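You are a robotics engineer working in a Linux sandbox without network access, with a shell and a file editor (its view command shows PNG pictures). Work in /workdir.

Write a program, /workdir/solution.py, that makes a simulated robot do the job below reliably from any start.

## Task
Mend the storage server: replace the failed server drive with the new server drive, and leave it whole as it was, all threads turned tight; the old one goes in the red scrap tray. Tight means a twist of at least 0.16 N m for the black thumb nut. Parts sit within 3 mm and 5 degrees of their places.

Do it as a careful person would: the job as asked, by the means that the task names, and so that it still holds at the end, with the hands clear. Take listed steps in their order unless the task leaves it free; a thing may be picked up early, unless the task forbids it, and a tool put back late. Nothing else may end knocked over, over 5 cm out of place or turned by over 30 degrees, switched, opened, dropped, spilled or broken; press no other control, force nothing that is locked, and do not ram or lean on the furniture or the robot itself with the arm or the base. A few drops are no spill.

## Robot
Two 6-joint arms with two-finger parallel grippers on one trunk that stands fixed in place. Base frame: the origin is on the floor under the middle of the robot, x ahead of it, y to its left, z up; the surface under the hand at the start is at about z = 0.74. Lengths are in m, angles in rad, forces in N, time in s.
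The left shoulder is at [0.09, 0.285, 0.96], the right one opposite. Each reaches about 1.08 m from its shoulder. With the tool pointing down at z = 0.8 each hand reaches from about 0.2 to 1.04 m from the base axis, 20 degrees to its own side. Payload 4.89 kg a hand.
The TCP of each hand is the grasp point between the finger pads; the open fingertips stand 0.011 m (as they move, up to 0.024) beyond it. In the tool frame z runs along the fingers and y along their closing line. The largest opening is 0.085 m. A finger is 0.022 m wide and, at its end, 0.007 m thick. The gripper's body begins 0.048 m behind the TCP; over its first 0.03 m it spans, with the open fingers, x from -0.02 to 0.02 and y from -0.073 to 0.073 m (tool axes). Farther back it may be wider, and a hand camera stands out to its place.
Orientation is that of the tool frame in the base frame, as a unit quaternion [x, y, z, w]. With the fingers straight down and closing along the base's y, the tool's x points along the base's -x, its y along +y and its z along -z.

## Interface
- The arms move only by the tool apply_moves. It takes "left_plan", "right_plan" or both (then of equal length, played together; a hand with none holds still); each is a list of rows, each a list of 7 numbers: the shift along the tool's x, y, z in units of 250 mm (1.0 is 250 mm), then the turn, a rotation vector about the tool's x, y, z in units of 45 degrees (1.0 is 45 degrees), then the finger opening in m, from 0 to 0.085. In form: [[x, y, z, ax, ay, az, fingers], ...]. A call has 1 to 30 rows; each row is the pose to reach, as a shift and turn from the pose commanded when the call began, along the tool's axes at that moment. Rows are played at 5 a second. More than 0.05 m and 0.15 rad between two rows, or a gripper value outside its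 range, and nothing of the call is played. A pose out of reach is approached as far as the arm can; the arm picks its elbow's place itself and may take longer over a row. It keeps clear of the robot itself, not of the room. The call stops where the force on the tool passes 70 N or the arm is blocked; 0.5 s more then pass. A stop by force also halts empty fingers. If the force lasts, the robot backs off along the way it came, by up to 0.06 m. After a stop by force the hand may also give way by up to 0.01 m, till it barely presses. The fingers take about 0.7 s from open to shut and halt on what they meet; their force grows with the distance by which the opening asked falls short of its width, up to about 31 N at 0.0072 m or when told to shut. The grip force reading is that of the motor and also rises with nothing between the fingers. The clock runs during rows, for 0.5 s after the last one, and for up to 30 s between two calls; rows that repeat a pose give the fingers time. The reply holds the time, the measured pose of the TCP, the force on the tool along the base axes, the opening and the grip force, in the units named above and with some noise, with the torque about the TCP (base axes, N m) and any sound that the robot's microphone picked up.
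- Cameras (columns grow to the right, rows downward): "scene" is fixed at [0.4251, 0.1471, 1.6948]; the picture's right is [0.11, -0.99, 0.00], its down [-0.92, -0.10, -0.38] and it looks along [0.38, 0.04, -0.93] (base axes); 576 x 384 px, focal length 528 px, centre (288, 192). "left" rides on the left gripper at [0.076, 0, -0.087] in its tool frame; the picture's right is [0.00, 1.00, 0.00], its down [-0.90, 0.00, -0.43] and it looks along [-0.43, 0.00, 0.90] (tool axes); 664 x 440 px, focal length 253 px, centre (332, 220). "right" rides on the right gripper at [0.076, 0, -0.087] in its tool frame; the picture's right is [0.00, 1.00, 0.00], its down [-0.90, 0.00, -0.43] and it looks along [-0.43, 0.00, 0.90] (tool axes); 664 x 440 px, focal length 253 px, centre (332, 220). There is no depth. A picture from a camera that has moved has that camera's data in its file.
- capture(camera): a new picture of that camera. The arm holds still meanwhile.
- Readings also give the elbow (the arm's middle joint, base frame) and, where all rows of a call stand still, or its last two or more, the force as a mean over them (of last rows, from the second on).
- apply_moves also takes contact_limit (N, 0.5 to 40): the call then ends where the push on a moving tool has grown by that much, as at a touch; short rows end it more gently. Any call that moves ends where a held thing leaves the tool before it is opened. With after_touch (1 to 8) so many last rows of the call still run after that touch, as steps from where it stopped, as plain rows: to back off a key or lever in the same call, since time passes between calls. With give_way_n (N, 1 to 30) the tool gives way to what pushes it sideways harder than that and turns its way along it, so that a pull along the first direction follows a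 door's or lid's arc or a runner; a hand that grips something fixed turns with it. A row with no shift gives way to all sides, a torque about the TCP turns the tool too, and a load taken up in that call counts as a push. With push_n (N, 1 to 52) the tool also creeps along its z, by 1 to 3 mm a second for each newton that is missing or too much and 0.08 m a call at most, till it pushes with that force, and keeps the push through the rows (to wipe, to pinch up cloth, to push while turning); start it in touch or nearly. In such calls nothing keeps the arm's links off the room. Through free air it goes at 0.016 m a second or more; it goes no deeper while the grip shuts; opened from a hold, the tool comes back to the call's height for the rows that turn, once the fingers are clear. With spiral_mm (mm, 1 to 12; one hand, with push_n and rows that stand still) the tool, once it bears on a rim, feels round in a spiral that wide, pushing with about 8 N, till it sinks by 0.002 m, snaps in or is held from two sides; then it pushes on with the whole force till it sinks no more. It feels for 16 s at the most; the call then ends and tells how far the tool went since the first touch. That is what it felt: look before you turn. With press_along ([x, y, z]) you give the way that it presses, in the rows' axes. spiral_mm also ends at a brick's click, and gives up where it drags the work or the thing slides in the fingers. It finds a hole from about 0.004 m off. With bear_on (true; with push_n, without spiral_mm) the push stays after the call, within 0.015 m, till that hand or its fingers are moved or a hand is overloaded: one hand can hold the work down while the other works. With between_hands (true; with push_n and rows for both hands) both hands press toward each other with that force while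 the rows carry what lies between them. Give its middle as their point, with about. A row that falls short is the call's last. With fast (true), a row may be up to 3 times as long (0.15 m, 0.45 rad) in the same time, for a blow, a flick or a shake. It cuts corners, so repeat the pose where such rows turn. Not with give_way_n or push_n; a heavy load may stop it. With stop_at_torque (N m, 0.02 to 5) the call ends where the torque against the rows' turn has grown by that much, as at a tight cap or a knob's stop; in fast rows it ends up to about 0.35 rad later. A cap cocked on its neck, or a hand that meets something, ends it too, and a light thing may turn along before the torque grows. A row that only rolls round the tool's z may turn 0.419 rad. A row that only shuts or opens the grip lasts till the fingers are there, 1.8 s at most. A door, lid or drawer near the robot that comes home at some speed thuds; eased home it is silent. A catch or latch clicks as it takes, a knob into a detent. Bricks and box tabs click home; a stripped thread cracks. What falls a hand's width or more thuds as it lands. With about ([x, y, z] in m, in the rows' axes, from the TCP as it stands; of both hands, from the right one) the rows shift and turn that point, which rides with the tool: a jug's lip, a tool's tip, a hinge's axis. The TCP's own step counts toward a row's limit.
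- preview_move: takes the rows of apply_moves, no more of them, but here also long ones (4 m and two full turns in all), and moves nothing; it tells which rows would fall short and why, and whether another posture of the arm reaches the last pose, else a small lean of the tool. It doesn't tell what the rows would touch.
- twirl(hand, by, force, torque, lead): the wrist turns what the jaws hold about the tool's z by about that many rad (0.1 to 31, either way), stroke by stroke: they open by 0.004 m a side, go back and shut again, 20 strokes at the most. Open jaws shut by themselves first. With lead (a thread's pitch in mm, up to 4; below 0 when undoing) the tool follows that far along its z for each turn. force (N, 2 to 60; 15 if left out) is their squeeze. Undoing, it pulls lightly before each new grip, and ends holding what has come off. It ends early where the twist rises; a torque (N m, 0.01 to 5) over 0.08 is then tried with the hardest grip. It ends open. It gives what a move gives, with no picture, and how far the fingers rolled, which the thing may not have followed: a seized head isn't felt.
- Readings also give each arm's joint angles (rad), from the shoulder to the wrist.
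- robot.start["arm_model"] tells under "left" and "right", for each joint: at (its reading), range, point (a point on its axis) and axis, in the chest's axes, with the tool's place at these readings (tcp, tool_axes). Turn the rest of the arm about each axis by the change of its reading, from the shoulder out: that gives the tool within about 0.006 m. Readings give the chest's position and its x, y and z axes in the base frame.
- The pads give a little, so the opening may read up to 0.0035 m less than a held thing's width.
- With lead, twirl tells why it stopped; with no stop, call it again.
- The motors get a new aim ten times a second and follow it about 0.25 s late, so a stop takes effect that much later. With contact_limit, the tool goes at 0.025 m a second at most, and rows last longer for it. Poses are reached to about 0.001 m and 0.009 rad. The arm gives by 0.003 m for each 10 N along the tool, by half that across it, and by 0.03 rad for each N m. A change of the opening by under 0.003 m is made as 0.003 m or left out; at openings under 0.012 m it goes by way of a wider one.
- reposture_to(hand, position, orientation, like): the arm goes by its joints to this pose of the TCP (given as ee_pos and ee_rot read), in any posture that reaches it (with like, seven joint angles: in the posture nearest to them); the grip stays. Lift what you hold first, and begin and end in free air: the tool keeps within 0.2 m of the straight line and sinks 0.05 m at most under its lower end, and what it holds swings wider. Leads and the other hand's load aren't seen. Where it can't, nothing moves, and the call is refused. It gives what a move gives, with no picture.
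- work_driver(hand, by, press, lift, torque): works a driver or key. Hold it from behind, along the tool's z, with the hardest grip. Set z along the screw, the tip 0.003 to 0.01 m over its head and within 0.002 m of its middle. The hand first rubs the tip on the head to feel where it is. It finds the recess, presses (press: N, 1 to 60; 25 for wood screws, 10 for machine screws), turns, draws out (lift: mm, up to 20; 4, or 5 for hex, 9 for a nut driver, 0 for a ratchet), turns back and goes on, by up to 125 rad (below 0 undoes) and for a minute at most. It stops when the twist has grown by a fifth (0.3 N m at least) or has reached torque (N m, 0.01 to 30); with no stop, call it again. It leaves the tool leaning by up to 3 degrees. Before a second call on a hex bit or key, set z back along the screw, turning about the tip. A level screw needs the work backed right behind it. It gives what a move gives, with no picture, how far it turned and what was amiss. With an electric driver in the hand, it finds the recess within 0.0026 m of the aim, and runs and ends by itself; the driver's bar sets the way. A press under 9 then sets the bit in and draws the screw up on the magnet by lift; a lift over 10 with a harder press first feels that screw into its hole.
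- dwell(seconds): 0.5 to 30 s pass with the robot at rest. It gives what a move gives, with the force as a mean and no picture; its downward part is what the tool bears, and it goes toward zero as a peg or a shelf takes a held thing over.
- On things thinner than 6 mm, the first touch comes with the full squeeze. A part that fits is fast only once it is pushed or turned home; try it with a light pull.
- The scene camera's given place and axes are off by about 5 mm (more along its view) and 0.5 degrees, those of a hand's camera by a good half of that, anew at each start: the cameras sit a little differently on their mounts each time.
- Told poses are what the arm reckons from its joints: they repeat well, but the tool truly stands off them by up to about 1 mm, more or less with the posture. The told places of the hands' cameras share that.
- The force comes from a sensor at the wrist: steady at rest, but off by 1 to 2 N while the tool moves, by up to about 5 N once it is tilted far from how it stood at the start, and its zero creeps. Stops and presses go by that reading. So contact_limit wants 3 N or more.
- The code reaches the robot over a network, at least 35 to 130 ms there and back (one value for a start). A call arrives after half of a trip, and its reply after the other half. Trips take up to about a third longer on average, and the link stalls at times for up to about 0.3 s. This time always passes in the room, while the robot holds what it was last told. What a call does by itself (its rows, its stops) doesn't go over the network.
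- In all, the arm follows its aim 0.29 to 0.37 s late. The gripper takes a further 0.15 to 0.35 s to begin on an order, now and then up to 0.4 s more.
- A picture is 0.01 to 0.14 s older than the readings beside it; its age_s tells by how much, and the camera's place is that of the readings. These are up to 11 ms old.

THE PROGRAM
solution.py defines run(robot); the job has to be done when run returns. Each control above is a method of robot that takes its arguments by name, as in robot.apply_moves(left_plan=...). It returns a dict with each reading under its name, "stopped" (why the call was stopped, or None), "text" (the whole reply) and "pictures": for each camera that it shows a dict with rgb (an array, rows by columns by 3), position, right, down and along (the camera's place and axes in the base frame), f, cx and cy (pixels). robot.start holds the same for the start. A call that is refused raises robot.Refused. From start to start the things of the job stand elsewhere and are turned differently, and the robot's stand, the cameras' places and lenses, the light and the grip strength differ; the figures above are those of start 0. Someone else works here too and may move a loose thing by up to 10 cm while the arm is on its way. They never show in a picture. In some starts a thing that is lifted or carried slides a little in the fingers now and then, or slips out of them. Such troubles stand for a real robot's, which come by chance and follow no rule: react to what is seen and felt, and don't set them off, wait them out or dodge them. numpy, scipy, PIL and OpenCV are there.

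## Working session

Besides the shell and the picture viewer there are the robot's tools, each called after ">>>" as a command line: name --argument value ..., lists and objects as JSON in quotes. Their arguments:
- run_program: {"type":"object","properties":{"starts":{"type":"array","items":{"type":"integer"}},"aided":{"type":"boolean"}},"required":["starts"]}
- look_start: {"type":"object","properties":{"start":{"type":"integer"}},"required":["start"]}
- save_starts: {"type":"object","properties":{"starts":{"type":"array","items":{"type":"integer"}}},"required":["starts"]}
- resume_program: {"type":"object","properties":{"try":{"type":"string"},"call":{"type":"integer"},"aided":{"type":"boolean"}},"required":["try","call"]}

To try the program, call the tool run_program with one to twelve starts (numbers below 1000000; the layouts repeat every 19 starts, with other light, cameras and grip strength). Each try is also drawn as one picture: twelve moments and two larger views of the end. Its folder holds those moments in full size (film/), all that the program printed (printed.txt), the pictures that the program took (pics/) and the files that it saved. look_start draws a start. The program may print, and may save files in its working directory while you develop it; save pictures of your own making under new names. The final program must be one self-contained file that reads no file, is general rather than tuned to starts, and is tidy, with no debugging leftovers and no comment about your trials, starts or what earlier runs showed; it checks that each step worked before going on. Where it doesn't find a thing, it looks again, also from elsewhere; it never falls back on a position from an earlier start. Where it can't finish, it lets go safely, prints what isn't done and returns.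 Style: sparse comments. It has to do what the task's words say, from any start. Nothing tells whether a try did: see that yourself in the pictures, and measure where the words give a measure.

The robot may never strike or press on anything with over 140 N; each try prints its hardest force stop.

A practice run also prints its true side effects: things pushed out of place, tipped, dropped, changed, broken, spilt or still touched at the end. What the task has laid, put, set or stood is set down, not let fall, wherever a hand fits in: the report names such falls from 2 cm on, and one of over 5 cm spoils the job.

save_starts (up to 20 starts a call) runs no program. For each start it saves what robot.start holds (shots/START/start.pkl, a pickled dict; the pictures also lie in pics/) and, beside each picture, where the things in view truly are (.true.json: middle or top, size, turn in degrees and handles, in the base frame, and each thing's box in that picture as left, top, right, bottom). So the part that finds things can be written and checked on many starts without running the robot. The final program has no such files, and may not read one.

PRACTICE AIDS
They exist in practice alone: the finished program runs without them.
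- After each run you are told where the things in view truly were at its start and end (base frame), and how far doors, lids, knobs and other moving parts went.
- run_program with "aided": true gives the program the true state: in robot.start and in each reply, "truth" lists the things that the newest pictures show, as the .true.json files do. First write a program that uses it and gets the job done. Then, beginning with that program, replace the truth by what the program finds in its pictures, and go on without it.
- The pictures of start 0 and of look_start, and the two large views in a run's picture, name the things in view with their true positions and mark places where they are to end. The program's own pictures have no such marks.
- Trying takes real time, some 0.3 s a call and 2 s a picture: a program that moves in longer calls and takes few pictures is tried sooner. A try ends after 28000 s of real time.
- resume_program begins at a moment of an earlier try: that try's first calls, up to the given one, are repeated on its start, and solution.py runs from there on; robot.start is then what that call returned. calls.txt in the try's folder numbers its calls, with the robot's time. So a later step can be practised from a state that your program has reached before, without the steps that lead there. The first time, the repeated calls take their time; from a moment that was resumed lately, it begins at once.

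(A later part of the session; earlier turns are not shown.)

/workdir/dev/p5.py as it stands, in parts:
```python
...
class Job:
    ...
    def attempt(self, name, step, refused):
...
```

>>> run_program --starts '[0,3,4,6,8,18]' --aided true

```text
start 0: the program ran to its end; ended at 589 s after 105 calls; force stops 0; side effects: ss failed is still touched; picture: runs/015_start0/film.png
truly, at the start (base frame, m): storage server middle [0.828, 0.116, 0.804], turned -95.0 degrees; server hood middle [0.828, 0.116, 0.844], turned -95.0 degrees; server drive middle [0.632, 0.178, 0.794], turned -101.0 degrees; black thumb nut middle [0.834, 0.186, 0.867], turned -95.0 degrees; black thumb nut middle [0.822, 0.047, 0.867], turned -95.0 degrees; red scrap tray top [0.79, -0.073, 0.744], turned -90.0 degrees; tall thumb nut middle [0.708, 0.383, 0.763], turned 90.0 degrees; tall thumb nut middle [0.753, 0.383, 0.763], turned 90.0 degrees; blue heat sink middle [0.662, 0.413, 0.752], turned -82.0 degrees; gold heat sink middle [0.654, 0.487, 0.756], turned -94.0 degrees; socket frame middle [0.594, 0.407, 0.751], turned -90.0 degrees; processor middle [0.592, 0.489, 0.755], turned 0.0 degrees; cooler fan middle [0.72, 0.479, 0.751], turned -95.0 degrees; cooler tray middle [0.71, 0.443, 0.748], turned -90.0 degrees; tall thumb nut middle [0.798, 0.383, 0.763], turned 90.0 degrees; tall thumb nut middle [0.843, 0.383, 0.763], turned 90.0 degrees
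truly, at the end (base frame, m): storage server middle [0.828, 0.116, 0.804], turned -95.0 degrees; server hood middle [0.637, 0.015, 0.774], turned -95.0 degrees; server drive middle [0.832, 0.161, 0.8], turned -95.0 degrees; server drive middle [0.829, 0.131, 0.8], turned -95.0 degrees; server drive middle [0.632, 0.178, 0.794], turned -101.0 degrees; server drive middle [0.824, 0.071, 0.8], turned -95.0 degrees; black thumb nut middle [0.737, 0.236, 0.749], turned -103.0 degrees; black thumb nut middle [0.547, 0.096, 0.749], turned -105.0 degrees; failed server drive middle [0.794, -0.054, 0.921], turned 162.0 degrees; red scrap tray top [0.79, -0.073, 0.744], turned -90.0 degrees; red scrap tray middle [0.79, -0.073, 0.754], turned -90.0 degrees; server leaflet middle [1.027, 0.15, 0.873], turned -89.0 degrees; drive holder middle [0.632, 0.178, 0.757], turned -101.0 degrees; mouse box middle [0.608, -0.459, 0.758], turned 3.0 degrees; return label middle [0.843, -0.404, 0.815], turned -90.0 degrees; charger box middle [0.608, -0.364, 0.757], turned -2.0 degrees
truly, parts that move: brown carton left bottom flap turns from 90 (shut) to 0 (open) degrees: 0 at the start, 0 to 0 on the way, 0 at the end; brown carton front bottom flap turns from 90 (shut) to 0 (open) degrees: 0 at the start, 0 to 0 on the way, 0 at the end; brown carton left wall turns from 90 (shut) to 0 (open) degrees: 2 at the start, 2 to 2 on the way, 2 at the end
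96@582 scrapping the failed drive: row 1 steps farther than a row can; nothing moved
99@586 scrapping the failed drive: row 1 steps farther than a row can; nothing moved
102@589 scrapping the failed drive: row 1 steps farther than a row can; nothing moved
102@589 NOT DONE scrapping the failed drive

start 3: the program ran to its end; ended at 943 s after 208 calls; force stops 0; side effects: ss nut1 is still touched; picture: runs/015_start3/film.png
truly, at the start (base frame, m): storage server middle [0.662, 0.008, 0.804], turned -82.0 degrees; server hood middle [0.662, 0.008, 0.844], turned -82.0 degrees; server drive middle [0.655, 0.161, 0.794], turned -93.0 degrees; black thumb nut middle [0.652, 0.077, 0.867], turned -82.0 degrees; black thumb nut middle [0.672, -0.061, 0.867], turned -82.0 degrees; red scrap tray top [0.69, -0.173, 0.744], turned -90.0 degrees; socket frame middle [0.494, 0.307, 0.751], turned -90.0 degrees; tall thumb nut middle [0.608, 0.283, 0.763], turned 90.0 degrees; blue heat sink middle [0.562, 0.313, 0.752], turned -82.0 degrees; processor middle [0.492, 0.389, 0.755], turned 0.0 degrees; gold heat sink middle [0.554, 0.387, 0.756], turned -94.0 degrees; tall thumb nut middle [0.653, 0.283, 0.763], turned 90.0 degrees; red scrap tray middle [0.69, -0.173, 0.754], turned -90.0 degrees; cooler tray middle [0.61, 0.343, 0.748], turned -90.0 degrees; cooler fan middle [0.62, 0.379, 0.751], turned -95.0 degrees; tall thumb nut middle [0.698, 0.283, 0.763], turned 90.0 degrees
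truly, at the end (base frame, m): storage server middle [0.662, 0.009, 0.804], turned -82.0 degrees; server hood middle [0.662, 0.009, 0.844], turned -81.0 degrees; black thumb nut middle [0.651, 0.078, 0.867], turned -93.0 degrees; black thumb nut middle [0.651, 0.078, 0.913], turned -75.0 degrees; failed server drive middle [0.682, -0.173, 0.749], turned 174.0 degrees; red scrap tray top [0.692, -0.173, 0.744], turned -90.0 degrees; drive holder middle [0.655, 0.161, 0.757], turned -93.0 degrees; tall thumb nut middle [0.653, 0.283, 0.763], turned 90.0 degrees; tall thumb nut middle [0.608, 0.283, 0.763], turned 90.0 degrees; tall thumb nut middle [0.698, 0.283, 0.763], turned 90.0 degrees; server leaflet middle [0.899, 0.044, 0.873], turned -92.0 degrees; tall thumb nut middle [0.743, 0.283, 0.763], turned 90.0 degrees; blue heat sink middle [0.562, 0.313, 0.752], turned -82.0 degrees; red scrap tray middle [0.692, -0.173, 0.754], turned -90.0 degrees; cooler tray middle [0.61, 0.343, 0.748], turned -90.0 degrees; socket frame middle [0.494, 0.307, 0.751], turned -90.0 degrees
130@664 putting on the hood: the left arm fell short
177@905 tightening a nut: the nut is tight too early
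198@935 tightening a nut: it does not keep still
208@942 tightening a nut: it does not keep still
208@942 NOT DONE tightening a nut

start 4: the program crashed; ended at 1070 s after 194 calls; force stops 0; side effects: none; picture: runs/015_start4/film.png
truly, at the start (base frame, m): storage server middle [0.569, 0.062, 0.804], turned -123.0 degrees; server hood middle [0.569, 0.062, 0.844], turned -123.0 degrees; server drive middle [0.548, 0.225, 0.794], turned -93.0 degrees; black thumb nut middle [0.606, 0.121, 0.867], turned -123.0 degrees; black thumb nut middle [0.531, 0.003, 0.867], turned -123.0 degrees; red scrap tray top [0.69, -0.123, 0.744], turned -90.0 degrees; red scrap tray middle [0.69, -0.123, 0.754], turned -90.0 degrees; tall thumb nut middle [0.608, 0.333, 0.763], turned 90.0 degrees; tall thumb nut middle [0.653, 0.333, 0.763], turned 90.0 degrees; tall thumb nut middle [0.698, 0.333, 0.763], turned 90.0 degrees; blue heat sink middle [0.562, 0.363, 0.752], turned -82.0 degrees; gold heat sink middle [0.554, 0.437, 0.756], turned -94.0 degrees; cooler fan middle [0.62, 0.429, 0.751], turned -95.0 degrees; cooler tray middle [0.61, 0.393, 0.748], turned -90.0 degrees; tall thumb nut middle [0.743, 0.333, 0.763], turned 90.0 degrees; socket frame middle [0.494, 0.357, 0.751], turned -90.0 degrees
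truly, at the end (base frame, m): storage server middle [0.568, 0.062, 0.804], turned -123.0 degrees; server hood middle [0.569, 0.062, 0.844], turned -123.0 degrees; black thumb nut middle [0.606, 0.121, 0.867], turned -119.0 degrees; black thumb nut middle [0.53, 0.003, 0.867], turned 178.0 degrees; failed server drive middle [0.682, -0.123, 0.749], turned 8.0 degrees; red scrap tray top [0.692, -0.123, 0.744], turned -90.0 degrees; red scrap tray middle [0.692, -0.123, 0.754], turned -90.0 degrees; drive holder middle [0.548, 0.225, 0.757], turned -93.0 degrees; mouse box middle [0.508, -0.509, 0.758], turned 3.0 degrees; charger box middle [0.508, -0.414, 0.757], turned -2.0 degrees; tall thumb nut middle [0.608, 0.333, 0.763], turned 90.0 degrees; tall thumb nut middle [0.653, 0.333, 0.763], turned 90.0 degrees; memory box middle [0.618, -0.429, 0.75], turned -87.0 degrees; fan box middle [0.623, -0.534, 0.753], turned -95.0 degrees; server leaflet middle [0.918, 0.038, 0.873], turned -88.0 degrees; socket frame middle [0.494, 0.357, 0.751], turned -90.0 degrees
truly, parts that move: brown carton left bottom flap turns from 90 (shut) to 0 (open) degrees: 0 at the start, 0 to 0 on the way, 0 at the end
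127@640 putting on the hood: the left arm fell short
193@1069 tightening a nut: the nut is tight too early
Traceback (most recent call last):
  File "solution.py", line 1089, in run
    if not job.attempt(name, step, robot.Refused):
           ~~~~~~~~~~~^^^^^^^^^^^^^^^^^^^^^^^^^^^
  File "solution.py", line 1163, in _attempt2
    return _attempt(self, name, step, refused)
  File "solution.py", line 1079, in attempt
    step()
    ~~~~^^
  File "solution.py", line 1067, in <lambda>
    yield 'tightening a nut', lambda: self.nut_on(stud)
                                      ~~~~~~~~~~~^^^^^^
  File "solution.py", line 881, in nut_on
    arm = self.seat_nut(stud)
  File "solution.py", line 865, in seat_nut
    arm = self.holding() or self.pick_nut(stud)
                            ~~~~~~~~~~~~~^^^^^^
  File "solution.py", line 858, in pick_nut
    arm, nut = self.approach(self.see_nut, min(self.nuts, key=lambda T: gap(T, seat)),
                                           ~~~^^^^^^^^^^^^^^^^^^^^^^^^^^^^^^^^^^^^^^^
ValueError: min() iterable argument is empty

start 6: the program ran to its end; ended at 587 s after 106 calls; force stops 0; side effects: ss failed is still touched; picture: runs/015_start6/film.png
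truly, at the start (base frame, m): storage server middle [0.846, 0.117, 0.804], turned -91.0 degrees; server hood middle [0.846, 0.117, 0.844], turned -91.0 degrees; server drive middle [0.674, 0.191, 0.794], turned -68.0 degrees; black thumb nut middle [0.847, 0.187, 0.867], turned -91.0 degrees; black thumb nut middle [0.844, 0.047, 0.867], turned -91.0 degrees; red scrap tray top [0.79, -0.073, 0.744], turned -90.0 degrees; socket frame middle [0.594, 0.407, 0.751], turned -90.0 degrees; tall thumb nut middle [0.708, 0.383, 0.763], turned 90.0 degrees; blue heat sink middle [0.662, 0.413, 0.752], turned -82.0 degrees; processor middle [0.592, 0.489, 0.755], turned 0.0 degrees; gold heat sink middle [0.654, 0.487, 0.756], turned -94.0 degrees; tall thumb nut middle [0.753, 0.383, 0.763], turned 90.0 degrees; drive holder middle [0.674, 0.191, 0.757], turned -68.0 degrees; cooler tray middle [0.71, 0.443, 0.748], turned -90.0 degrees; cooler fan middle [0.72, 0.479, 0.751], turned -95.0 degrees; tall thumb nut middle [0.798, 0.383, 0.763], turned 90.0 degrees
truly, at the end (base frame, m): storage server middle [0.846, 0.117, 0.804], turned -91.0 degrees; server hood middle [0.643, 0.016, 0.774], turned -91.0 degrees; server drive middle [0.846, 0.162, 0.8], turned -91.0 degrees; server drive middle [0.846, 0.132, 0.8], turned -91.0 degrees; server drive middle [0.674, 0.191, 0.794], turned -68.0 degrees; server drive middle [0.845, 0.072, 0.8], turned -91.0 degrees; black thumb nut middle [0.775, 0.249, 0.749], turned -123.0 degrees; black thumb nut middle [0.735, 0.048, 0.749], turned -88.0 degrees; failed server drive middle [0.795, -0.054, 0.921], turned 161.0 degrees; red scrap tray top [0.79, -0.073, 0.744], turned -90.0 degrees; red scrap tray middle [0.79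, -0.073, 0.754], turned -90.0 degrees; server leaflet middle [1.029, 0.085, 0.873], turned -89.0 degrees; drive holder middle [0.674, 0.191, 0.757], turned -68.0 degrees; mouse box middle [0.608, -0.459, 0.758], turned 3.0 degrees; return label middle [0.843, -0.404, 0.815], turned -90.0 degrees; charger box middle [0.608, -0.364, 0.757], turned -2.0 degrees
truly, parts that move: brown carton left bottom flap turns from 90 (shut) to 0 (open) degrees: 0 at the start, 0 to 0 on the way, 0 at the end; brown carton front bottom flap turns from 90 (shut) to 0 (open) degrees: 0 at the start, 0 to 0 on the way, 0 at the end; brown carton left wall turns from 90 (shut) to 0 (open) degrees: 2 at the start, 2 to 2 on the way, 2 at the end
97@581 scrapping the failed drive: row 1 steps farther than a row can; nothing moved
100@584 scrapping the failed drive: row 1 steps farther than a row can; nothing moved
103@587 scrapping the failed drive: row 1 steps farther than a row can; nothing moved
103@587 NOT DONE scrapping the failed drive

start 8: the program crashed; ended at 1146 s after 219 calls; force stops 0; side effects: none; picture: runs/015_start8/film.png
truly, at the start (base frame, m): storage server middle [0.829, -0.04, 0.804], turned -85.0 degrees; server hood middle [0.829, -0.04, 0.844], turned -85.0 degrees; server drive middle [0.851, 0.124, 0.794], turned -86.0 degrees; black thumb nut middle [0.823, 0.03, 0.867], turned -85.0 degrees; black thumb nut middle [0.834, -0.11, 0.867], turned -85.0 degrees; red scrap tray top [0.89, -0.223, 0.744], turned -90.0 degrees; socket frame middle [0.694, 0.257, 0.751], turned -90.0 degrees; tall thumb nut middle [0.808, 0.233, 0.763], turned 90.0 degrees; blue heat sink middle [0.762, 0.263, 0.752], turned -82.0 degrees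; processor middle [0.692, 0.339, 0.755], turned 0.0 degrees; gold heat sink middle [0.754, 0.337, 0.756], turned -94.0 degrees; tall thumb nut middle [0.853, 0.233, 0.763], turned 90.0 degrees; cooler tray middle [0.81, 0.293, 0.748], turned -90.0 degrees; drive holder middle [0.851, 0.124, 0.757], turned -86.0 degrees; cooler fan middle [0.82, 0.329, 0.751], turned -95.0 degrees; tall thumb nut middle [0.898, 0.233, 0.763], turned 90.0 degrees
truly, at the end (base frame, m): storage server middle [0.829, -0.04, 0.804], turned -85.0 degrees; server hood middle [0.829, -0.04, 0.844], turned -85.0 degrees; black thumb nut middle [0.823, 0.03, 0.867], turned -62.0 degrees; black thumb nut middle [0.834, -0.11, 0.867], turned -96.0 degrees; failed server drive middle [0.883, -0.222, 0.749], turned 174.0 degrees; red scrap tray top [0.893, -0.222, 0.744], turned -90.0 degrees; red scrap tray middle [0.893, -0.222, 0.754], turned -90.0 degrees; server leaflet middle [1.095, -0.037, 0.873], turned -94.0 degrees; drive holder middle [0.851, 0.124, 0.757], turned -86.0 degrees; tall thumb nut middle [0.853, 0.233, 0.763], turned 90.0 degrees; tall thumb nut middle [0.808, 0.233, 0.763], turned 90.0 degrees; tall thumb nut middle [0.898, 0.233, 0.763], turned 90.0 degrees; tall thumb nut middle [0.943, 0.233, 0.763], turned 90.0 degrees; blue heat sink middle [0.762, 0.263, 0.752], turned -82.0 degrees; socket frame middle [0.694, 0.257, 0.751], turned -90.0 degrees; processor middle [0.692, 0.339, 0.755], turned 0.0 degrees
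134@669 putting on the hood: the left arm fell short
145@692 putting on the hood: it slipped out of the fingers
218@1144 tightening a nut: the nut is tight too early
Traceback (most recent call last):
  File "solution.py", line 1089, in run
    if not job.attempt(name, step, robot.Refused):
           ~~~~~~~~~~~^^^^^^^^^^^^^^^^^^^^^^^^^^^
  File "solution.py", line 1163, in _attempt2
    return _attempt(self, name, step, refused)
  File "solution.py", line 1079, in attempt
    step()
    ~~~~^^
  File "solution.py", line 1067, in <lambda>
    yield 'tightening a nut', lambda: self.nut_on(stud)
                                      ~~~~~~~~~~~^^^^^^
  File "solution.py", line 881, in nut_on
    arm = self.seat_nut(stud)
  File "solution.py", line 865, in seat_nut
    arm = self.holding() or self.pick_nut(stud)
                            ~~~~~~~~~~~~~^^^^^^
  File "solution.py", line 858, in pick_nut
    arm, nut = self.approach(self.see_nut, min(self.nuts, key=lambda T: gap(T, seat)),
                                           ~~~^^^^^^^^^^^^^^^^^^^^^^^^^^^^^^^^^^^^^^^
ValueError: min() iterable argument is empty

start 18: the program ran to its end; ended at 581 s after 105 calls; force stops 0; side effects: ss failed is still touched; picture: runs/015_start18/film.png
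truly, at the start (base frame, m): storage server middle [0.69, 0.053, 0.804], turned -32.0 degrees; server hood middle [0.69, 0.053, 0.844], turned -32.0 degrees; server drive middle [0.613, 0.225, 0.794], turned -92.0 degrees; black thumb nut middle [0.631, 0.09, 0.867], turned -32.0 degrees; black thumb nut middle [0.749, 0.016, 0.867], turned -32.0 degrees; red scrap tray top [0.74, -0.123, 0.744], turned -90.0 degrees; tall thumb nut middle [0.658, 0.333, 0.763], turned 90.0 degrees; tall thumb nut middle [0.703, 0.333, 0.763], turned 90.0 degrees; tall thumb nut middle [0.748, 0.333, 0.763], turned 90.0 degrees; blue heat sink middle [0.612, 0.363, 0.752], turned -82.0 degrees; cooler fan middle [0.67, 0.429, 0.751], turned -95.0 degrees; gold heat sink middle [0.604, 0.437, 0.756], turned -94.0 degrees; cooler tray middle [0.66, 0.393, 0.748], turned -90.0 degrees; tall thumb nut middle [0.793, 0.333, 0.763], turned 90.0 degrees; copper heat sink middle [0.766, 0.425, 0.76], turned -87.0 degrees; socket frame middle [0.544, 0.357, 0.751], turned -90.0 degrees
truly, at the end (base frame, m): storage server middle [0.69, 0.053, 0.804], turned -32.0 degrees; server hood middle [0.541, -0.056, 0.774], turned -77.0 degrees; server drive middle [0.652, 0.077, 0.8], turned -32.0 degrees; server drive middle [0.678, 0.061, 0.8], turned -32.0 degrees; server drive middle [0.613, 0.225, 0.794], turned -92.0 degrees; server drive middle [0.728, 0.029, 0.8], turned -32.0 degrees; black thumb nut middle [0.568, 0.101, 0.751], turned -30.0 degrees; black thumb nut middle [0.5, 0.073, 0.749], turned -44.0 degrees; failed server drive middle [0.755, -0.108, 0.921], turned -18.0 degrees; red scrap tray top [0.74, -0.123, 0.744], turned -90.0 degrees; red scrap tray middle [0.74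, -0.123, 0.754], turned -90.0 degrees; server leaflet middle [0.98, 0.045, 0.873], turned -91.0 degrees; mouse box middle [0.558, -0.509, 0.758], turned 3.0 degrees; charger box middle [0.558, -0.414, 0.757], turned -2.0 degrees; return label middle [0.793, -0.454, 0.815], turned -90.0 degrees; memory box middle [0.668, -0.429, 0.75], turned -87.0 degrees
truly, parts that move: brown carton left bottom flap turns from 90 (shut) to 0 (open) degrees: 0 at the start, 0 to 0 on the way, 0 at the end; brown carton front bottom flap turns from 90 (shut) to 0 (open) degrees: 0 at the start, 0 to 0 on the way, 0 at the end; brown carton left wall turns from 90 (shut) to 0 (open) degrees: 2 at the start, 2 to 2 on the way, 2 at the end
96@575 scrapping the failed drive: row 1 steps farther than a row can; nothing moved
99@578 scrapping the failed drive: row 1 steps farther than a row can; nothing moved
102@581 scrapping the failed drive: row 1 steps farther than a row can; nothing moved
102@581 NOT DONE scrapping the failed drive
```

```bash
cd /workdir; L(){ awk -v a=$2 -v b=$3 '($1+0>=a && $1+0<=b)' runs/$1/log.txt | grep -v LOOK | cut -c1-${4:-170}; }; L 015_start0 92 99; echo; L 015_start4 104 196
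```

```text
  92  576 l move<pull_drive<drive_out (826.7 101.4 923.0 | 85.3) ln 0 F [-0.1  0.5 -1.5] w 69.8 g 31
  93  577 l move<rise<travel (826.6 101.5 968.2 | 85.3) ln 0 F [-0.4  0.1 -1.3] w 69.8 g 31
  94  581 l move<travel<sight (798.0 -56.4 967.5 | 0.3) ln 0 F [-0.1  0.2 -1. ] w 69.8 g 30
  95  581       see_tray (789.9 -73.5 768.2 | 0.2) 
  96  582 l move<travel<drive_out (796.0 -57.0 966.8 | -17.7) ln -2 F [ 0.1 -0.2 -1.1] w 69.8 g 31
  97  584 l move<travel<sight (799.9 -54.0 968.8 | -0.0) ln 0 F [-0.2 -0.1 -1.4] w 69.8 g 30
  98  584       see_tray (789.7 -73.5 768.2 | 0.1) 
  99  586 l move<travel<drive_out (797.3 -55.2 967.4 | -17.8) ln -2 F [ 0.2 -0.1 -1.4] w 69.8 g 31

 104  598       see_spare (548.3 225.8 843.7 | -3.2) 
 105  601 l move<lower<approach (550.0 225.9 880.6 | -3.0) ln 11 F [-0.7  1.  -0.1] w 29.5 g 0
 106  602 l move<approach<pick_spare (550.0 226.0 880.6 | -3.0) ln 11 F [-0.6  1.   0. ] w 29.5 g 0
 107  602       see_spare (548.0 225.4 843.7 | -3.0) 
 108  604 l move<approach<pick_spare (548.5 225.7 880.7 | -3.0) ln 11 F [-0.4  1.  -0.1] w 29.5 g 0
 109  606 l move<lower<approach (548.4 225.2 845.3 | -3.1) ln 11 F [-0.9  0.9  0.1] w 29.5 g 0
 110  608 l jaws<grasp<pick_spare (548.4 225.1 845.3 | -3.1) ln 11 F [-0.8  0.6  0.2] w 9.6 g 40
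 111  611 l move<pick_spare<drive_in (548.0 225.3 895.3 | -3.1) ln 11 F [-0.9  0.4 -1.7] w 9.6 g 39
 112  612 l move<rise<travel (547.8 225.3 968.3 | -3.1) ln 11 F [-0.6  0.5 -1.3] w 9.6 g 40
 113  614 l move<travel<drive_in (468.1 110.2 967.6 | -32.8) ln 11 F [-0.9  0.4 -0.9] w 9.6 g 40
 114  614       held_drive shift [0.1 0.2 0.4] rot [ 0.  -0.2 -0. ]
 115  616 l move<travel<sight (559.6 49.8 967.9 | -32.8) ln 11 F [-0.4  0.2 -0.8] w 9.6 g 40
 116  616       see_case (568.7 62.6 857.7 | -32.8) 
 117  618 l move<drive_in<attempt (560.4 49.0 967.6 | -32.8) ln 11 F [-0.8  0.9 -0.6] w 9.6 g 40
 118  621 l move<lower<drive_in (560.7 49.3 926.0 | -32.8) ln 11 F [-0.8  0.8 -0.8] w 9.6 g 40
 119  622 l move<drive_in<attempt (560.7 49.3 926.1 | -32.8) ln 11 F [-0.5  0.7 -0.7] w 9.6 g 40
 120  622       see_case (568.5 62.5 857.7 | -32.8) 
 121  623 l move<align<drive_in (559.7 50.0 917.1 | -32.8) ln 11 F [-0.5  0.1 -0.6] w 9.6 g 39
 122  625 l move<align<drive_in (560.8 49.3 916.9 | -32.8) ln 11 F [-0.7  0.2 -0.5] w 9.6 g 40
 123  628 l move<drive_in<attempt (560.0 49.5 886.7 | -32.8) ln 11 F [-0.5  0.7 -0.8] w 9.6 g 40
 124  632 l move<drive_in<attempt (560.7 49.0 859.6 | -32.8) ln 11 F [-0.7  0.4 -0.6] w 9.6 g 40
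 125  636 l drive_in<attempt<run (560.5 49.1 851.5 | -32.9) ln 11 F [-3.8  2.5 16. ] w 9.6 g 39 heard: snap
 126  638 l jaws<drive_in<attempt (560.5 49.1 851.4 | -32.9) ln 11 F [-1.   0.8  0.6] w 19.7 g 0
 127  640 l move<rise<back_off (560.7 49.3 921.3 | -32.9) ln 11 F [-0.9  0.8 -0.1] w 19.7 g 0
 128  641 l move<rise<back_off (560.6 49.6 929.7 | -32.9) ln 11 F [-0.9  0.5 -0.2] w 19.7 g 0
 129  646 l move<travel<sight (729.5 63.0 929.3 | 87.2) ln -0 F [-0.5  0.1  0.2] w 40.8 g 0
 130  646       see_hood (728.6 62.6 787.7 | -2.6) 
 131  650 l move<lower<approach (728.5 62.8 849.0 | 87.2) ln -0 F [-0.2  0.5  0.3] w 40.8 g 0
 132  652 l move<approach<hood_on (728.4 62.8 849.0 | 87.2) ln -0 F [-0.3  0.1  0.3] w 40.8 g 0
 133  652       see_hood (728.4 62.7 787.7 | -2.6) 
 134  653 l move<approach<hood_on (728.5 62.8 849.0 | 87.2) ln -0 F [-0.2  0.1  0.3] w 40.8 g 0
 135  656 l move<lower<approach (728.2 62.6 815.4 | 87.7) ln -0 F [-0.2  0.4  0.1] w 40.8 g 0
 136  657 l jaws<grasp<hood_on (728.2 62.6 815.5 | 87.7) ln -0 F [-0.4  0.   0.6] w 16.1 g 40
 137  660 l move<rise<travel (728.6 62.5 967.7 | 87.7) ln -0 F [-0.4 -1.  -1.6] w 16.1 g 40
 138  663 l move<travel<sight (459.2 133.2 968.9 | 57.7) ln 0 F [-0.8  0.  -1.8] w 16.1 g 39
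 139  663       see_case (569.1 62.4 857.7 | -32.9) 
 140  665 l move<travel<hood_on (568.5 62.1 968.3 | 57.2) ln 0 F [-0.2 -0.1 -1.9] w 16.1 g 40
 141  665       hood shift [-0.7 -0.2  0.2] [0.6 0.1 0.1]
 141  665       see_hood (568.2 62.3 940.7 | -33.0) 
 142  666 l move<hood_on<attempt (569.8 62.5 968.8 | 57.2) ln -1 F [-0.4 -0.1 -1.7] w 16.1 g 40
 143  669 l move<lower<hood_on (570.1 62.6 925.3 | 57.2) ln -1 F [-0.2  0.3 -1.4] w 16.1 g 40
 144  670 l move<align<hood_on (570.0 62.6 925.2 | 57.2) ln -1 F [-0.1  0.  -1.3] w 16.1 g 40
 145  670       hood shift [ 0.2 -0.1 -0. ] [-0.  -0.1  0. ]
 145  670       see_hood (569.4 62.2 897.6 | -32.9) 
 146  672 l move<hood_on<attempt (569.3 62.6 925.2 | 57.2) ln -0 F [-0.4 -0.1 -1.6] w 16.1 g 40
 147  674 l move<lower<hood_on (569.6 63.0 901.3 | 57.2) ln -0 F [-0.3 -0.1 -1.8] w 16.1 g 40
 148  675 l move<align<hood_on (569.4 63.0 901.3 | 57.2) ln -0 F [-0.2 -0.3 -1.9] w 16.1 g 40
 149  678 l move<touch<hood_on (569.5 62.4 885.9 | 57.2) ln -1 F [-0.9  0.   0.7] w 16.1 g 40 touch
 150  680 l jaws<hood_on<attempt (569.4 62.2 885.6 | 57.2) ln -1 F [-0.5 -0.4  0.8] w 40.3 g 0
 151  682 l move<rise<travel (569.0 62.3 929.7 | 57.2) ln -1 F [-0.1 -0.5  0.3] w 40.3 g 0
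 152  683 l move<travel<hood_on (570.1 62.9 929.5 | 57.2) ln -1 F [-0.5 -0.2  0.5] w 40.3 g 0
 153  683       hood shift [-0.3  0.  -0.1] [ 0.3 -0.1  0.1]
 153  683       see_hood (568.8 62.5 857.7 | -32.8) 
 154  686 l move<travel<sight (488.6 132.4 929.7 | -28.2) ln -0 F [-0.1 -0.3  0.2] w 40.3 g 0
 155  686       see_nuts ['(489.1 132.7 739.7 | -0.0)'] 
 156  691 l move<lower<approach (488.7 132.2 863.7 | -28.6) ln -0 F [-0.4  0.1  0.4] w 40.3 g 0
 157  695 l move<lower<approach (488.5 132.1 800.9 | -28.6) ln -0 F [-0.4  0.1  0. ] w 40.3 g 0
 158  696 l move<approach<pick_nut (488.6 132.1 801.0 | -28.6) ln -0 F [0.  0.2 0.4] w 40.3 g 0
 159  696       see_nuts ['(488.9 132.2 739.7 | -0.0)'] 
 160  697 l move<approach<pick_nut (488.6 132.1 801.0 | -28.6) ln -0 F [-0.4  0.1  0.2] w 40.3 g 0
 161  700 l move<lower<approach (488.7 132.6 765.6 | -28.6) ln -0 F [0.1 0.  0.8] w 40.3 g 0
 162  701 l jaws<grasp<pick_nut (489.3 132.1 765.9 | -28.6) ln 0 F [-0.2  0.1  0.7] w 23.3 g 40
 163  704 l move<rise<travel (488.7 132.2 929.8 | -28.6) ln 0 F [0.1 0.  0.2] w 23.3 g 40
 164  706 l move<travel<sight (607.2 121.0 929.7 | -0.0) ln 0 F [ 0.2 -0.5  0.5] w 23.3 g 40
 165  706       see_hood (569.2 61.7 857.7 | -32.8) 
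 166  707 l move<seat_nut<nut_on (607.1 121.1 908.7 | -0.0) ln 0 F [ 0.1 -0.4  0.6] w 23.3 g 40
 167  707       held_nut shift [-0.3  0.  -0. ] rot [-0. -0.  0.]
 167  707       see_hood (568.9 61.9 857.7 | -32.8) 
 168  708 l move<align<seat_nut (607.2 121.1 900.6 | -0.0) ln 0 F [ 0.  -0.1  0.2] w 23.3 g 40
 169  711 l move<touch<seat_nut (606.8 121.1 888.5 | -0.0) ln 0 F [ 0.4 -0.1  0.9] w 23.3 g 40 touch
 170  777 l twirl<nut_on<attempt (606.3 120.9 885.8 | -169.8) ln -0 F [-0.7 -0.8  0.1] w 35.3 g 0 fingers rolled: 18.675
 171  840 l twirl<nut_on<attempt (606.3 120.6 883.4 | -169.7) ln 0 F [-1.2 -0.6  0.7] w 35.3 g 0 fingers rolled: 15.708
 172  875 l twirl<nut_on<attempt (606.0 121.1 882.4 | -12.6) ln 0 F [-1.  -1.   0.9] w 35.3 g 0 fingers rolled: 3.159 stopped: the twist at the wrist rose to the torque a
 173  876 l jaws<nut_on<attempt (606.0 121.1 882.4 | -12.6) ln 0 F [-1.  -1.   0.9] w 40.1 g 0
 174  878 l move<rise<back_off (605.9 121.0 930.2 | -12.6) ln 0 F [-0.6 -1.2  0.3] w 40.1 g 0
 175  880 l move<travel<sight (448.3 -27.5 930.4 | 28.6) ln -0 F [-0.8 -1.8  0.2] w 40.1 g 0
 176  880       see_nuts ['(448.6 -27.1 739.7 | -0.0)'] 
 177  884 l move<lower<approach (448.8 -27.5 863.9 | 28.6) ln -0 F [-0.1 -1.5  0.7] w 40.1 g 0
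 178  888 l move<lower<approach (447.9 -27.0 800.4 | 28.6) ln -0 F [-0.2 -1.7  0.6] w 40.1 g 0
 179  890 l move<approach<pick_nut (448.0 -27.0 800.5 | 28.6) ln -0 F [-0.3 -1.7  0.9] w 40.1 g 0
 180  890       see_nuts ['(448.6 -27.0 739.7 | -0.0)'] 
 181  891 l move<approach<pick_nut (448.0 -27.0 800.5 | 28.6) ln -0 F [-0.3 -1.6  0.8] w 40.1 g 0
 182  893 l move<lower<approach (449.0 -26.7 766.3 | 28.6) ln -0 F [-0.3 -1.6  0.9] w 40.1 g 0
 183  895 l jaws<grasp<pick_nut (449.1 -26.8 766.2 | 28.6) ln -0 F [-0.4 -1.6  0.8] w 23.3 g 40
 184  898 l move<rise<travel (449.0 -26.8 930.0 | 28.6) ln -0 F [ 0.1 -1.4  0.6] w 23.3 g 40
 185  900 l move<travel<sight (531.4 2.8 930.4 | 0.1) ln 0 F [ 0.1 -1.6  0.3] w 23.3 g 39
 186  900       see_hood (569.4 62.4 857.7 | -32.8) 
 187  901 l move<seat_nut<nut_on (531.9 3.7 908.6 | 0.1) ln 0 F [-0.5 -1.7  0.6] w 23.3 g 39
 188  901       held_nut shift [-0.5  0.  -0. ] rot [-0. -0.  0.]
 188  901       see_hood (569.2 62.4 857.7 | -32.8) 
 189  902 l move<align<seat_nut (531.7 3.7 900.9 | 0.1) ln 0 F [-0.7 -1.8  0.7] w 23.3 g 40
 190  905 l move<touch<seat_nut (530.8 3.4 888.7 | 0.1) ln 0 F [-0.5 -1.8  0.9] w 23.3 g 40 touch
 191  970 l twirl<nut_on<attempt (530.4 3.5 887.0 | -179.8) ln 1 F [-0.1 -2.   0.4] w 35.3 g 0 fingers rolled: 18.85
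 192 1034 l twirl<nut_on<attempt (530.4 3.4 885.2 | -179.7) ln 0 F [-0.1 -1.9  0.3] w 35.3 g 0 fingers rolled: 15.708
 193 1069 l twirl<nut_on<attempt (529.9 3.6 885.4 | -15.6) ln -0 F [-0.1 -1.6  0.8] w 35.5 g 0 fingers rolled: 3.159 stopped: the twist at the wrist rose to the torque as
 194 1070 l move<rise<back_off (529.9 3.4 930.6 | -15.6) ln -0 F [-0.2 -1.7  0.6] w 35.5 g 0
```

```bash
cd /workdir && cat > dev/L <<'E'
#!/bin/bash
awk -v a=$2 -v b=$3 '($1+0>=a && $1+0<=b)' /workdir/runs/$1/log.txt | sed 's/ ln -\?0 / /; s/<attempt[a-z<]*//; s/  */ /g' | cut -c1-${4:-170}
E
chmod +x dev/L; dev/L 015_start8 137 168 250; for r in 015_start3 015_start8; do grep -h "rolled\|touch<seat\|held_" runs/$r/log.txt | cut -c1-150; done; for r in 0 3 4 6 8 18; do grep -h "touch<set_down" runs/015_start$r/log.txt | cut -c1-75; done;  grep -h "LOOK" runs/015_start18/log.txt | tail -1
```

```text
 137 679 r move<travel<sight (696.3 -40.5 929.8 | -85.5) F [0.2 0.1 0.2] w 40.0 g 0
 138 679 LOOK v032 storage_server(829 -40 804|5) hood(697 -41 774|5) nut(746 99 749|9) nut(757 -171 749|35) failed_drive(883 -222 749|264 tilt 90)
 138 679 see_hood (696.8 -40.3 787.7 | 4.6) 
 139 684 r move<lower<approach (697.2 -40.3 850.0 | -85.5) F [-0.3 0.3 0. ] w 40.0 g 0
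 140 685 r move<approach<hood_on (697.3 -40.3 850.0 | -85.5) F [-0.3 0.5 0. ] w 40.0 g 0
 141 685 LOOK v033 storage_server(829 -40 804|5) hood(697 -41 774|5) nut(746 99 749|9) nut(757 -171 749|35) failed_drive(883 -222 749|264 tilt 90)
 141 685 see_hood (697.2 -40.6 787.6 | 4.5) 
 142 687 r move<approach<hood_on (697.3 -40.3 850.0 | -85.5) F [-0.1 0.4 0.1] w 40.0 g 0
 143 689 r move<lower<approach (697.3 -40.2 815.0 | -85.5) F [-0.7 0.1 0.7] w 40.0 g 0
 144 691 r jaws<grasp<hood_on (697.2 -40.2 815.1 | -85.5) F [-0.7 0.1 0.9] w 15.9 g 38
 145 692 r move<rise<travel (697.9 -40.8 914.1 | -85.5) F [-1. -0.1 -0.9] w 0.0 g 29 stopped in row 5 (right hand): the held thing left the tool; the commanded pose is now the measured one
 146 694 r jaws<back_off (697.7 -40.6 914.3 | -85.5) F [-1. -0.1 -1. ] w 14.9 g 0
 147 696 r move<rise<back_off (697.4 -40.8 929.9 | -85.5) F [-0.7 0.5 0. ] w 14.9 g 0
 148 697 r move<travel<sight (697.4 -40.8 929.8 | -85.5) F [-0.6 0.4 0. ] w 40.0 g 0
 149 697 LOOK v034 storage_server(829 -40 804|5) hood(708 -38 774|13) nut(746 99 749|9) nut(757 -171 749|35) failed_drive(883 -222 749|264 tilt 90)
 149 697 see_hood (707.0 -38.1 787.6 | 13.4) 
 150 699 r move<travel<sight (707.6 -37.8 930.0 | -76.4) F [-0.5 0.7 -0.6] w 40.0 g 0
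 151 699 LOOK v035 storage_server(829 -40 804|5) hood(708 -38 774|13) nut(746 99 749|9) nut(757 -171 749|35) failed_drive(883 -222 749|264 tilt 90)
 151 699 see_hood (707.5 -37.9 787.6 | 13.5) 
 152 704 r move<lower<approach (707.6 -37.9 849.4 | -76.4) F [-0.5 0.4 0. ] w 40.0 g 0
 153 705 r move<approach<hood_on (707.6 -37.9 849.6 | -76.4) F [-0.5 0.5 0. ] w 40.0 g 0
 154 705 LOOK v036 storage_server(829 -40 804|5) hood(708 -38 774|13) nut(746 99 749|9) nut(757 -171 749|35) failed_drive(883 -222 749|264 tilt 90)
 154 705 see_hood (707.4 -38.1 787.6 | 13.5) 
 155 707 r move<approach<hood_on (707.5 -37.9 849.6 | -76.4) F [-0.4 0.5 0.1] w 40.0 g 0
 156 709 r move<lower<approach (707.7 -37.8 815.0 | -76.4) F [-0.9 0.2 0.6] w 40.0 g 0
 157 711 r jaws<grasp<hood_on (707.6 -37.8 814.9 | -76.4) F [-1. -0.1 0.6] w 15.9 g 38
 158 714 r move<rise<travel (707.1 -38.1 967.8 | -76.4) F [-0.5 0.2 -1.6] w 15.9 g 38
 159 715 r move<travel<sight (700.0 -49.0 968.0 | -85.8) F [-0.4 -0.3 -2.1] w 15.9 g 38
 160 715 LOOK v037 storage_server(829 -40 804|5) hood(700 -50 927|4) nut(746 99 749|9) nut(757 -171 749|35) failed_drive(883 -222 749|264 tilt 90)
 160 715 see_case (828.6 -39.3 857.7 | 4.5) 
 161 717 r move<travel<hood_on (828.4 -39.6 967.6 | -85.7) F [-0.6 0.4 -1.6] w 15.9 g 38
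 162 717 LOOK v038 storage_server(829 -40 804|5) hood(829 -40 927|4) nut(746 99 749|9) nut(757 -171 749|35) failed_drive(883 -222 749|264 tilt 90) leaflet(1095 -37 873|-4)
 162 717 hood shift [ 0.3 -0.2 -0.1] [-0.4 -0. 0. ]
 162 717 see_hood (828.5 -40.1 940.2 | 4.2) 
 163 719 r move<hood_on (828.4 -38.8 967.9 | -85.2) F [-0.5 0.7 -2.1] w 15.9 g 38
 164 722 r move<lower<hood_on (829.1 -39.0 924.7 | -85.2) F [-0.6 0.4 -0.9] w 15.9 g 38
 165 723 r move<align<hood_on (829.1 -39.0 925.0 | -85.2) F [-0.6 0.4 -0.7] w 15.9 g 38
 166 724 r move<align<hood_on (829.1 -39.0 925.0 | -85.2) F [-0.7 0.4 -0.7] w 15.9 g 38
 167 726 r move<align<hood_on (828.0 -39.0 925.4 | -85.8) F [-0.3 0.4 -1.2] w 15.9 g 38
 168 726 LOOK v039 storage_server(829 -40 804|5) hood(828 -40 885|4) nut(746 99 749|9) nut(757 -171 749|35) failed_drive(883 -222 749|264 tilt 90) leaflet(1095 -37 873|-4)
 168 726 hood shift [-0.1 -0.1 0.1] [-0. -0. -0.]
 168 726 see_hood (827.9 -39.4 898.1 | 4.1) 
  36  133 l twirl<unscrew<nut_off (651.0 77.3 885.9 | 129.7) ln 1 F [ 0.5 -0.1 -0.3] w 35.6 g 0 fingers rolled: -14.835
  37  197 l twirl<unscrew<nut_off (651.6 77.0 887.6 | 129.1) ln 1 F [ 0.7  0.2 -0.4] w 35.1 g 0 fingers rolled: -12.566
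  38  259 l twirl<unscrew<nut_off (651.2 76.7 894.6 | 129.0) ln 0 F [ 0.8  0.2 -0.4] w 23.1 g 36 fingers rolled: -12.566 stopped: it has come off its 
  52  365 r twirl<unscrew<nut_off (672.4 -61.3 886.1 | 169.4) ln 1 F [-0.1  0.1  1.1] w 35.1 g 0 fingers rolled: -15.533
  53  429 r twirl<unscrew<nut_off (672.0 -61.0 887.4 | 169.0) ln 0 F [-0.7  0.4  0.9] w 35.1 g 0 fingers rolled: -12.566
  54  490 r twirl<unscrew<nut_off (671.9 -61.0 894.0 | 168.5) ln -0 F [-0.9  0.5  0.8] w 23.1 g 36 fingers rolled: -12.566 stopped: it has come off it
 118  639       held_drive shift [-0.2 -0.2  0.1] rot [-0.2  0.2  0. ]
 170  731       held_nut shift [-0.1 -0.  -0. ] rot [0. 0. 0.]
 174  738 l move<touch<seat_nut (651.1 77.3 888.6 | 0.5) ln 0 F [ 0.1 -0.3  1.1] w 23.1 g 35 touch
 175  805 l twirl<nut_on<attempt (650.5 77.3 887.8 | -169.4) ln 1 F [0.2 0.3 0.2] w 35.1 g 0 fingers rolled: 18.675
 176  870 l twirl<nut_on<attempt (651.3 77.5 886.5 | -169.3) ln 1 F [0.3 0.2 0.5] w 35.6 g 0 fingers rolled: 15.708
 177  905 l twirl<nut_on<attempt (651.4 77.5 886.4 | -17.0) ln -1 F [0.6 0.5 0.4] w 35.6 g 0 fingers rolled: 3.473 stopped: the twist at the wrist ros
  40  139 l twirl<unscrew<nut_off (823.0 30.2 885.5 | 130.6) ln -0 F [ 1.5 -0.1  0.4] w 35.6 g 0 fingers rolled: -14.835
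  41  202 l twirl<unscrew<nut_off (823.4 30.3 886.5 | 130.5) ln 1 F [0.8 0.6 0.5] w 35.6 g 0 fingers rolled: -12.566
  42  264 l twirl<unscrew<nut_off (823.4 30.0 893.3 | 130.5) ln 0 F [ 0.9 -0.1 -0.2] w 23.6 g 38 fingers rolled: -12.566 stopped: it has come off its 
  56  369 r twirl<unscrew<nut_off (833.8 -109.2 887.5 | 160.3) ln -0 F [-0.6  0.9 -0.1] w 36.0 g 0 fingers rolled: -15.359
  57  434 r twirl<unscrew<nut_off (833.7 -109.0 889.5 | 160.0) ln 0 F [-0.1  0.4 -0.6] w 35.6 g 0 fingers rolled: -12.566
  58  495 r twirl<unscrew<nut_off (834.1 -109.6 897.0 | 159.7) ln -1 F [-0.7  0.  -0.8] w 23.6 g 38 fingers rolled: -12.566 stopped: it has come off i
 120  641       held_drive shift [-0.6 -0.1  1.1] rot [ 0.1 -0.5  0. ]
 191  768       held_nut shift [ 0.6 -0.  -0. ] rot [ 0.  0. -0.]
 193  773 l move<touch<seat_nut (822.8 30.0 888.9 | 0.1) ln 0 F [0.9 0.  0.4] w 23.2 g 38 touch
 194  840 l twirl<nut_on<attempt (823.4 30.3 886.4 | -169.3) ln 0 F [ 1.  -0.3  0.4] w 35.2 g 0 fingers rolled: 18.675
 195  904 l twirl<nut_on<attempt (823.2 30.0 884.8 | -169.1) ln 1 F [0.9 0.  0.1] w 35.2 g 0 fingers rolled: 15.708
 196  939 l twirl<nut_on<attempt (823.5 30.0 884.5 | -16.4) ln -1 F [ 0.5 -0.1  0.3] w 35.2 g 0 fingers rolled: 3.508 stopped: the twist at the wrist 
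 213  971       held_nut shift [-0.8  0.  -0. ] rot [-0.  0.  0.]
 215  975 r move<touch<seat_nut (835.0 -109.5 888.4 | 0.2) ln -0 F [-1.7  0.1  0.9] w 23.6 g 37 touch
 216 1044 r twirl<nut_on<attempt (834.2 -109.4 886.2 | -139.0) ln -0 F [-1.7 -0.5  0.1] w 35.2 g 0 fingers rolled: 18.151
 217 1108 r twirl<nut_on<attempt (834.0 -109.1 885.2 | -138.8) ln -0 F [-1.1  0.  -0.1] w 35.2 g 0 fingers rolled: 15.708
 218 1144 r twirl<nut_on<attempt (834.1 -109.1 884.9 | 39.6) ln 1 F [-1.3  0.1  0.4] w 35.2 g 0 fingers rolled: 3.962 stopped: the twist at the wrist 
  44  284 l move<touch<set_down (737.7 236.4 767.1 | -0.2) ln 0 F [-0.5 -0.
  59  505 l move<touch<set_down (548.4 96.3 767.2 | 0.1) ln -0 F [-0.2  0.1
  77  547 l move<touch<set_down (637.0 14.5 818.4 | 85.5) ln -0 F [-0.1  0.
  44  279 l move<touch<set_down (541.2 147.1 767.0 | -0.1) ln -0 F [0.5 0. 
  61  513 r move<touch<set_down (560.8 -122.7 765.5 | 0.1) ln -0 F [-0.2 -0
  79  554 l move<touch<set_down (530.5 6.2 814.9 | -81.8) ln -0 F [ 0.6 -0.
  44  276 l move<touch<set_down (488.4 132.2 765.3 | 0.1) ln 0 F [0.3 0.  1
  59  498 l move<touch<set_down (448.8 -28.2 766.1 | -0.1) ln -0 F [0.1 0. 
  77  538 l move<touch<set_down (728.9 62.4 814.7 | 87.4) ln -0 F [ 0.1 -0.
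  45  278 l move<touch<set_down (775.0 248.7 767.3 | -29.0) ln -0 F [-0.1  
  60  505 l move<touch<set_down (735.1 48.0 765.2 | 0.1) ln -0 F [-0.8 -0.2
  78  546 l move<touch<set_down (642.2 15.9 815.0 | 89.2) ln 0 F [-0.5 -0.4
  48  284 l move<touch<set_down (746.2 99.3 765.5 | -0.2) ln -0 F [0.9 0.3 
  64  515 r move<touch<set_down (756.5 -170.6 768.9 | 28.8) ln 0 F [-0.5 -0
  82  558 r move<touch<set_down (697.2 -40.8 814.8 | -85.4) ln 0 F [-1.1 -0
  44  276 l move<touch<set_down (560.4 102.8 774.5 | 0.2) ln 0 F [-0.2 -1.5
  59  499 l move<touch<set_down (500.8 72.8 765.0 | -0.2) ln -0 F [ 0.3 -1.
  77  539 l move<touch<set_down (540.2 -55.9 815.1 | -77.1) ln 0 F [ 0.  -0
 101  580    LOOK v026 storage_server(690 53 804|58) hood(541 -56 774|13) drive(613 225 794|-2) nut(568 101 751|60 tilt 42) nut(500 73 749|46) failed_drive(761 -108 922|90) leaflet(980 45 873|-1)
```

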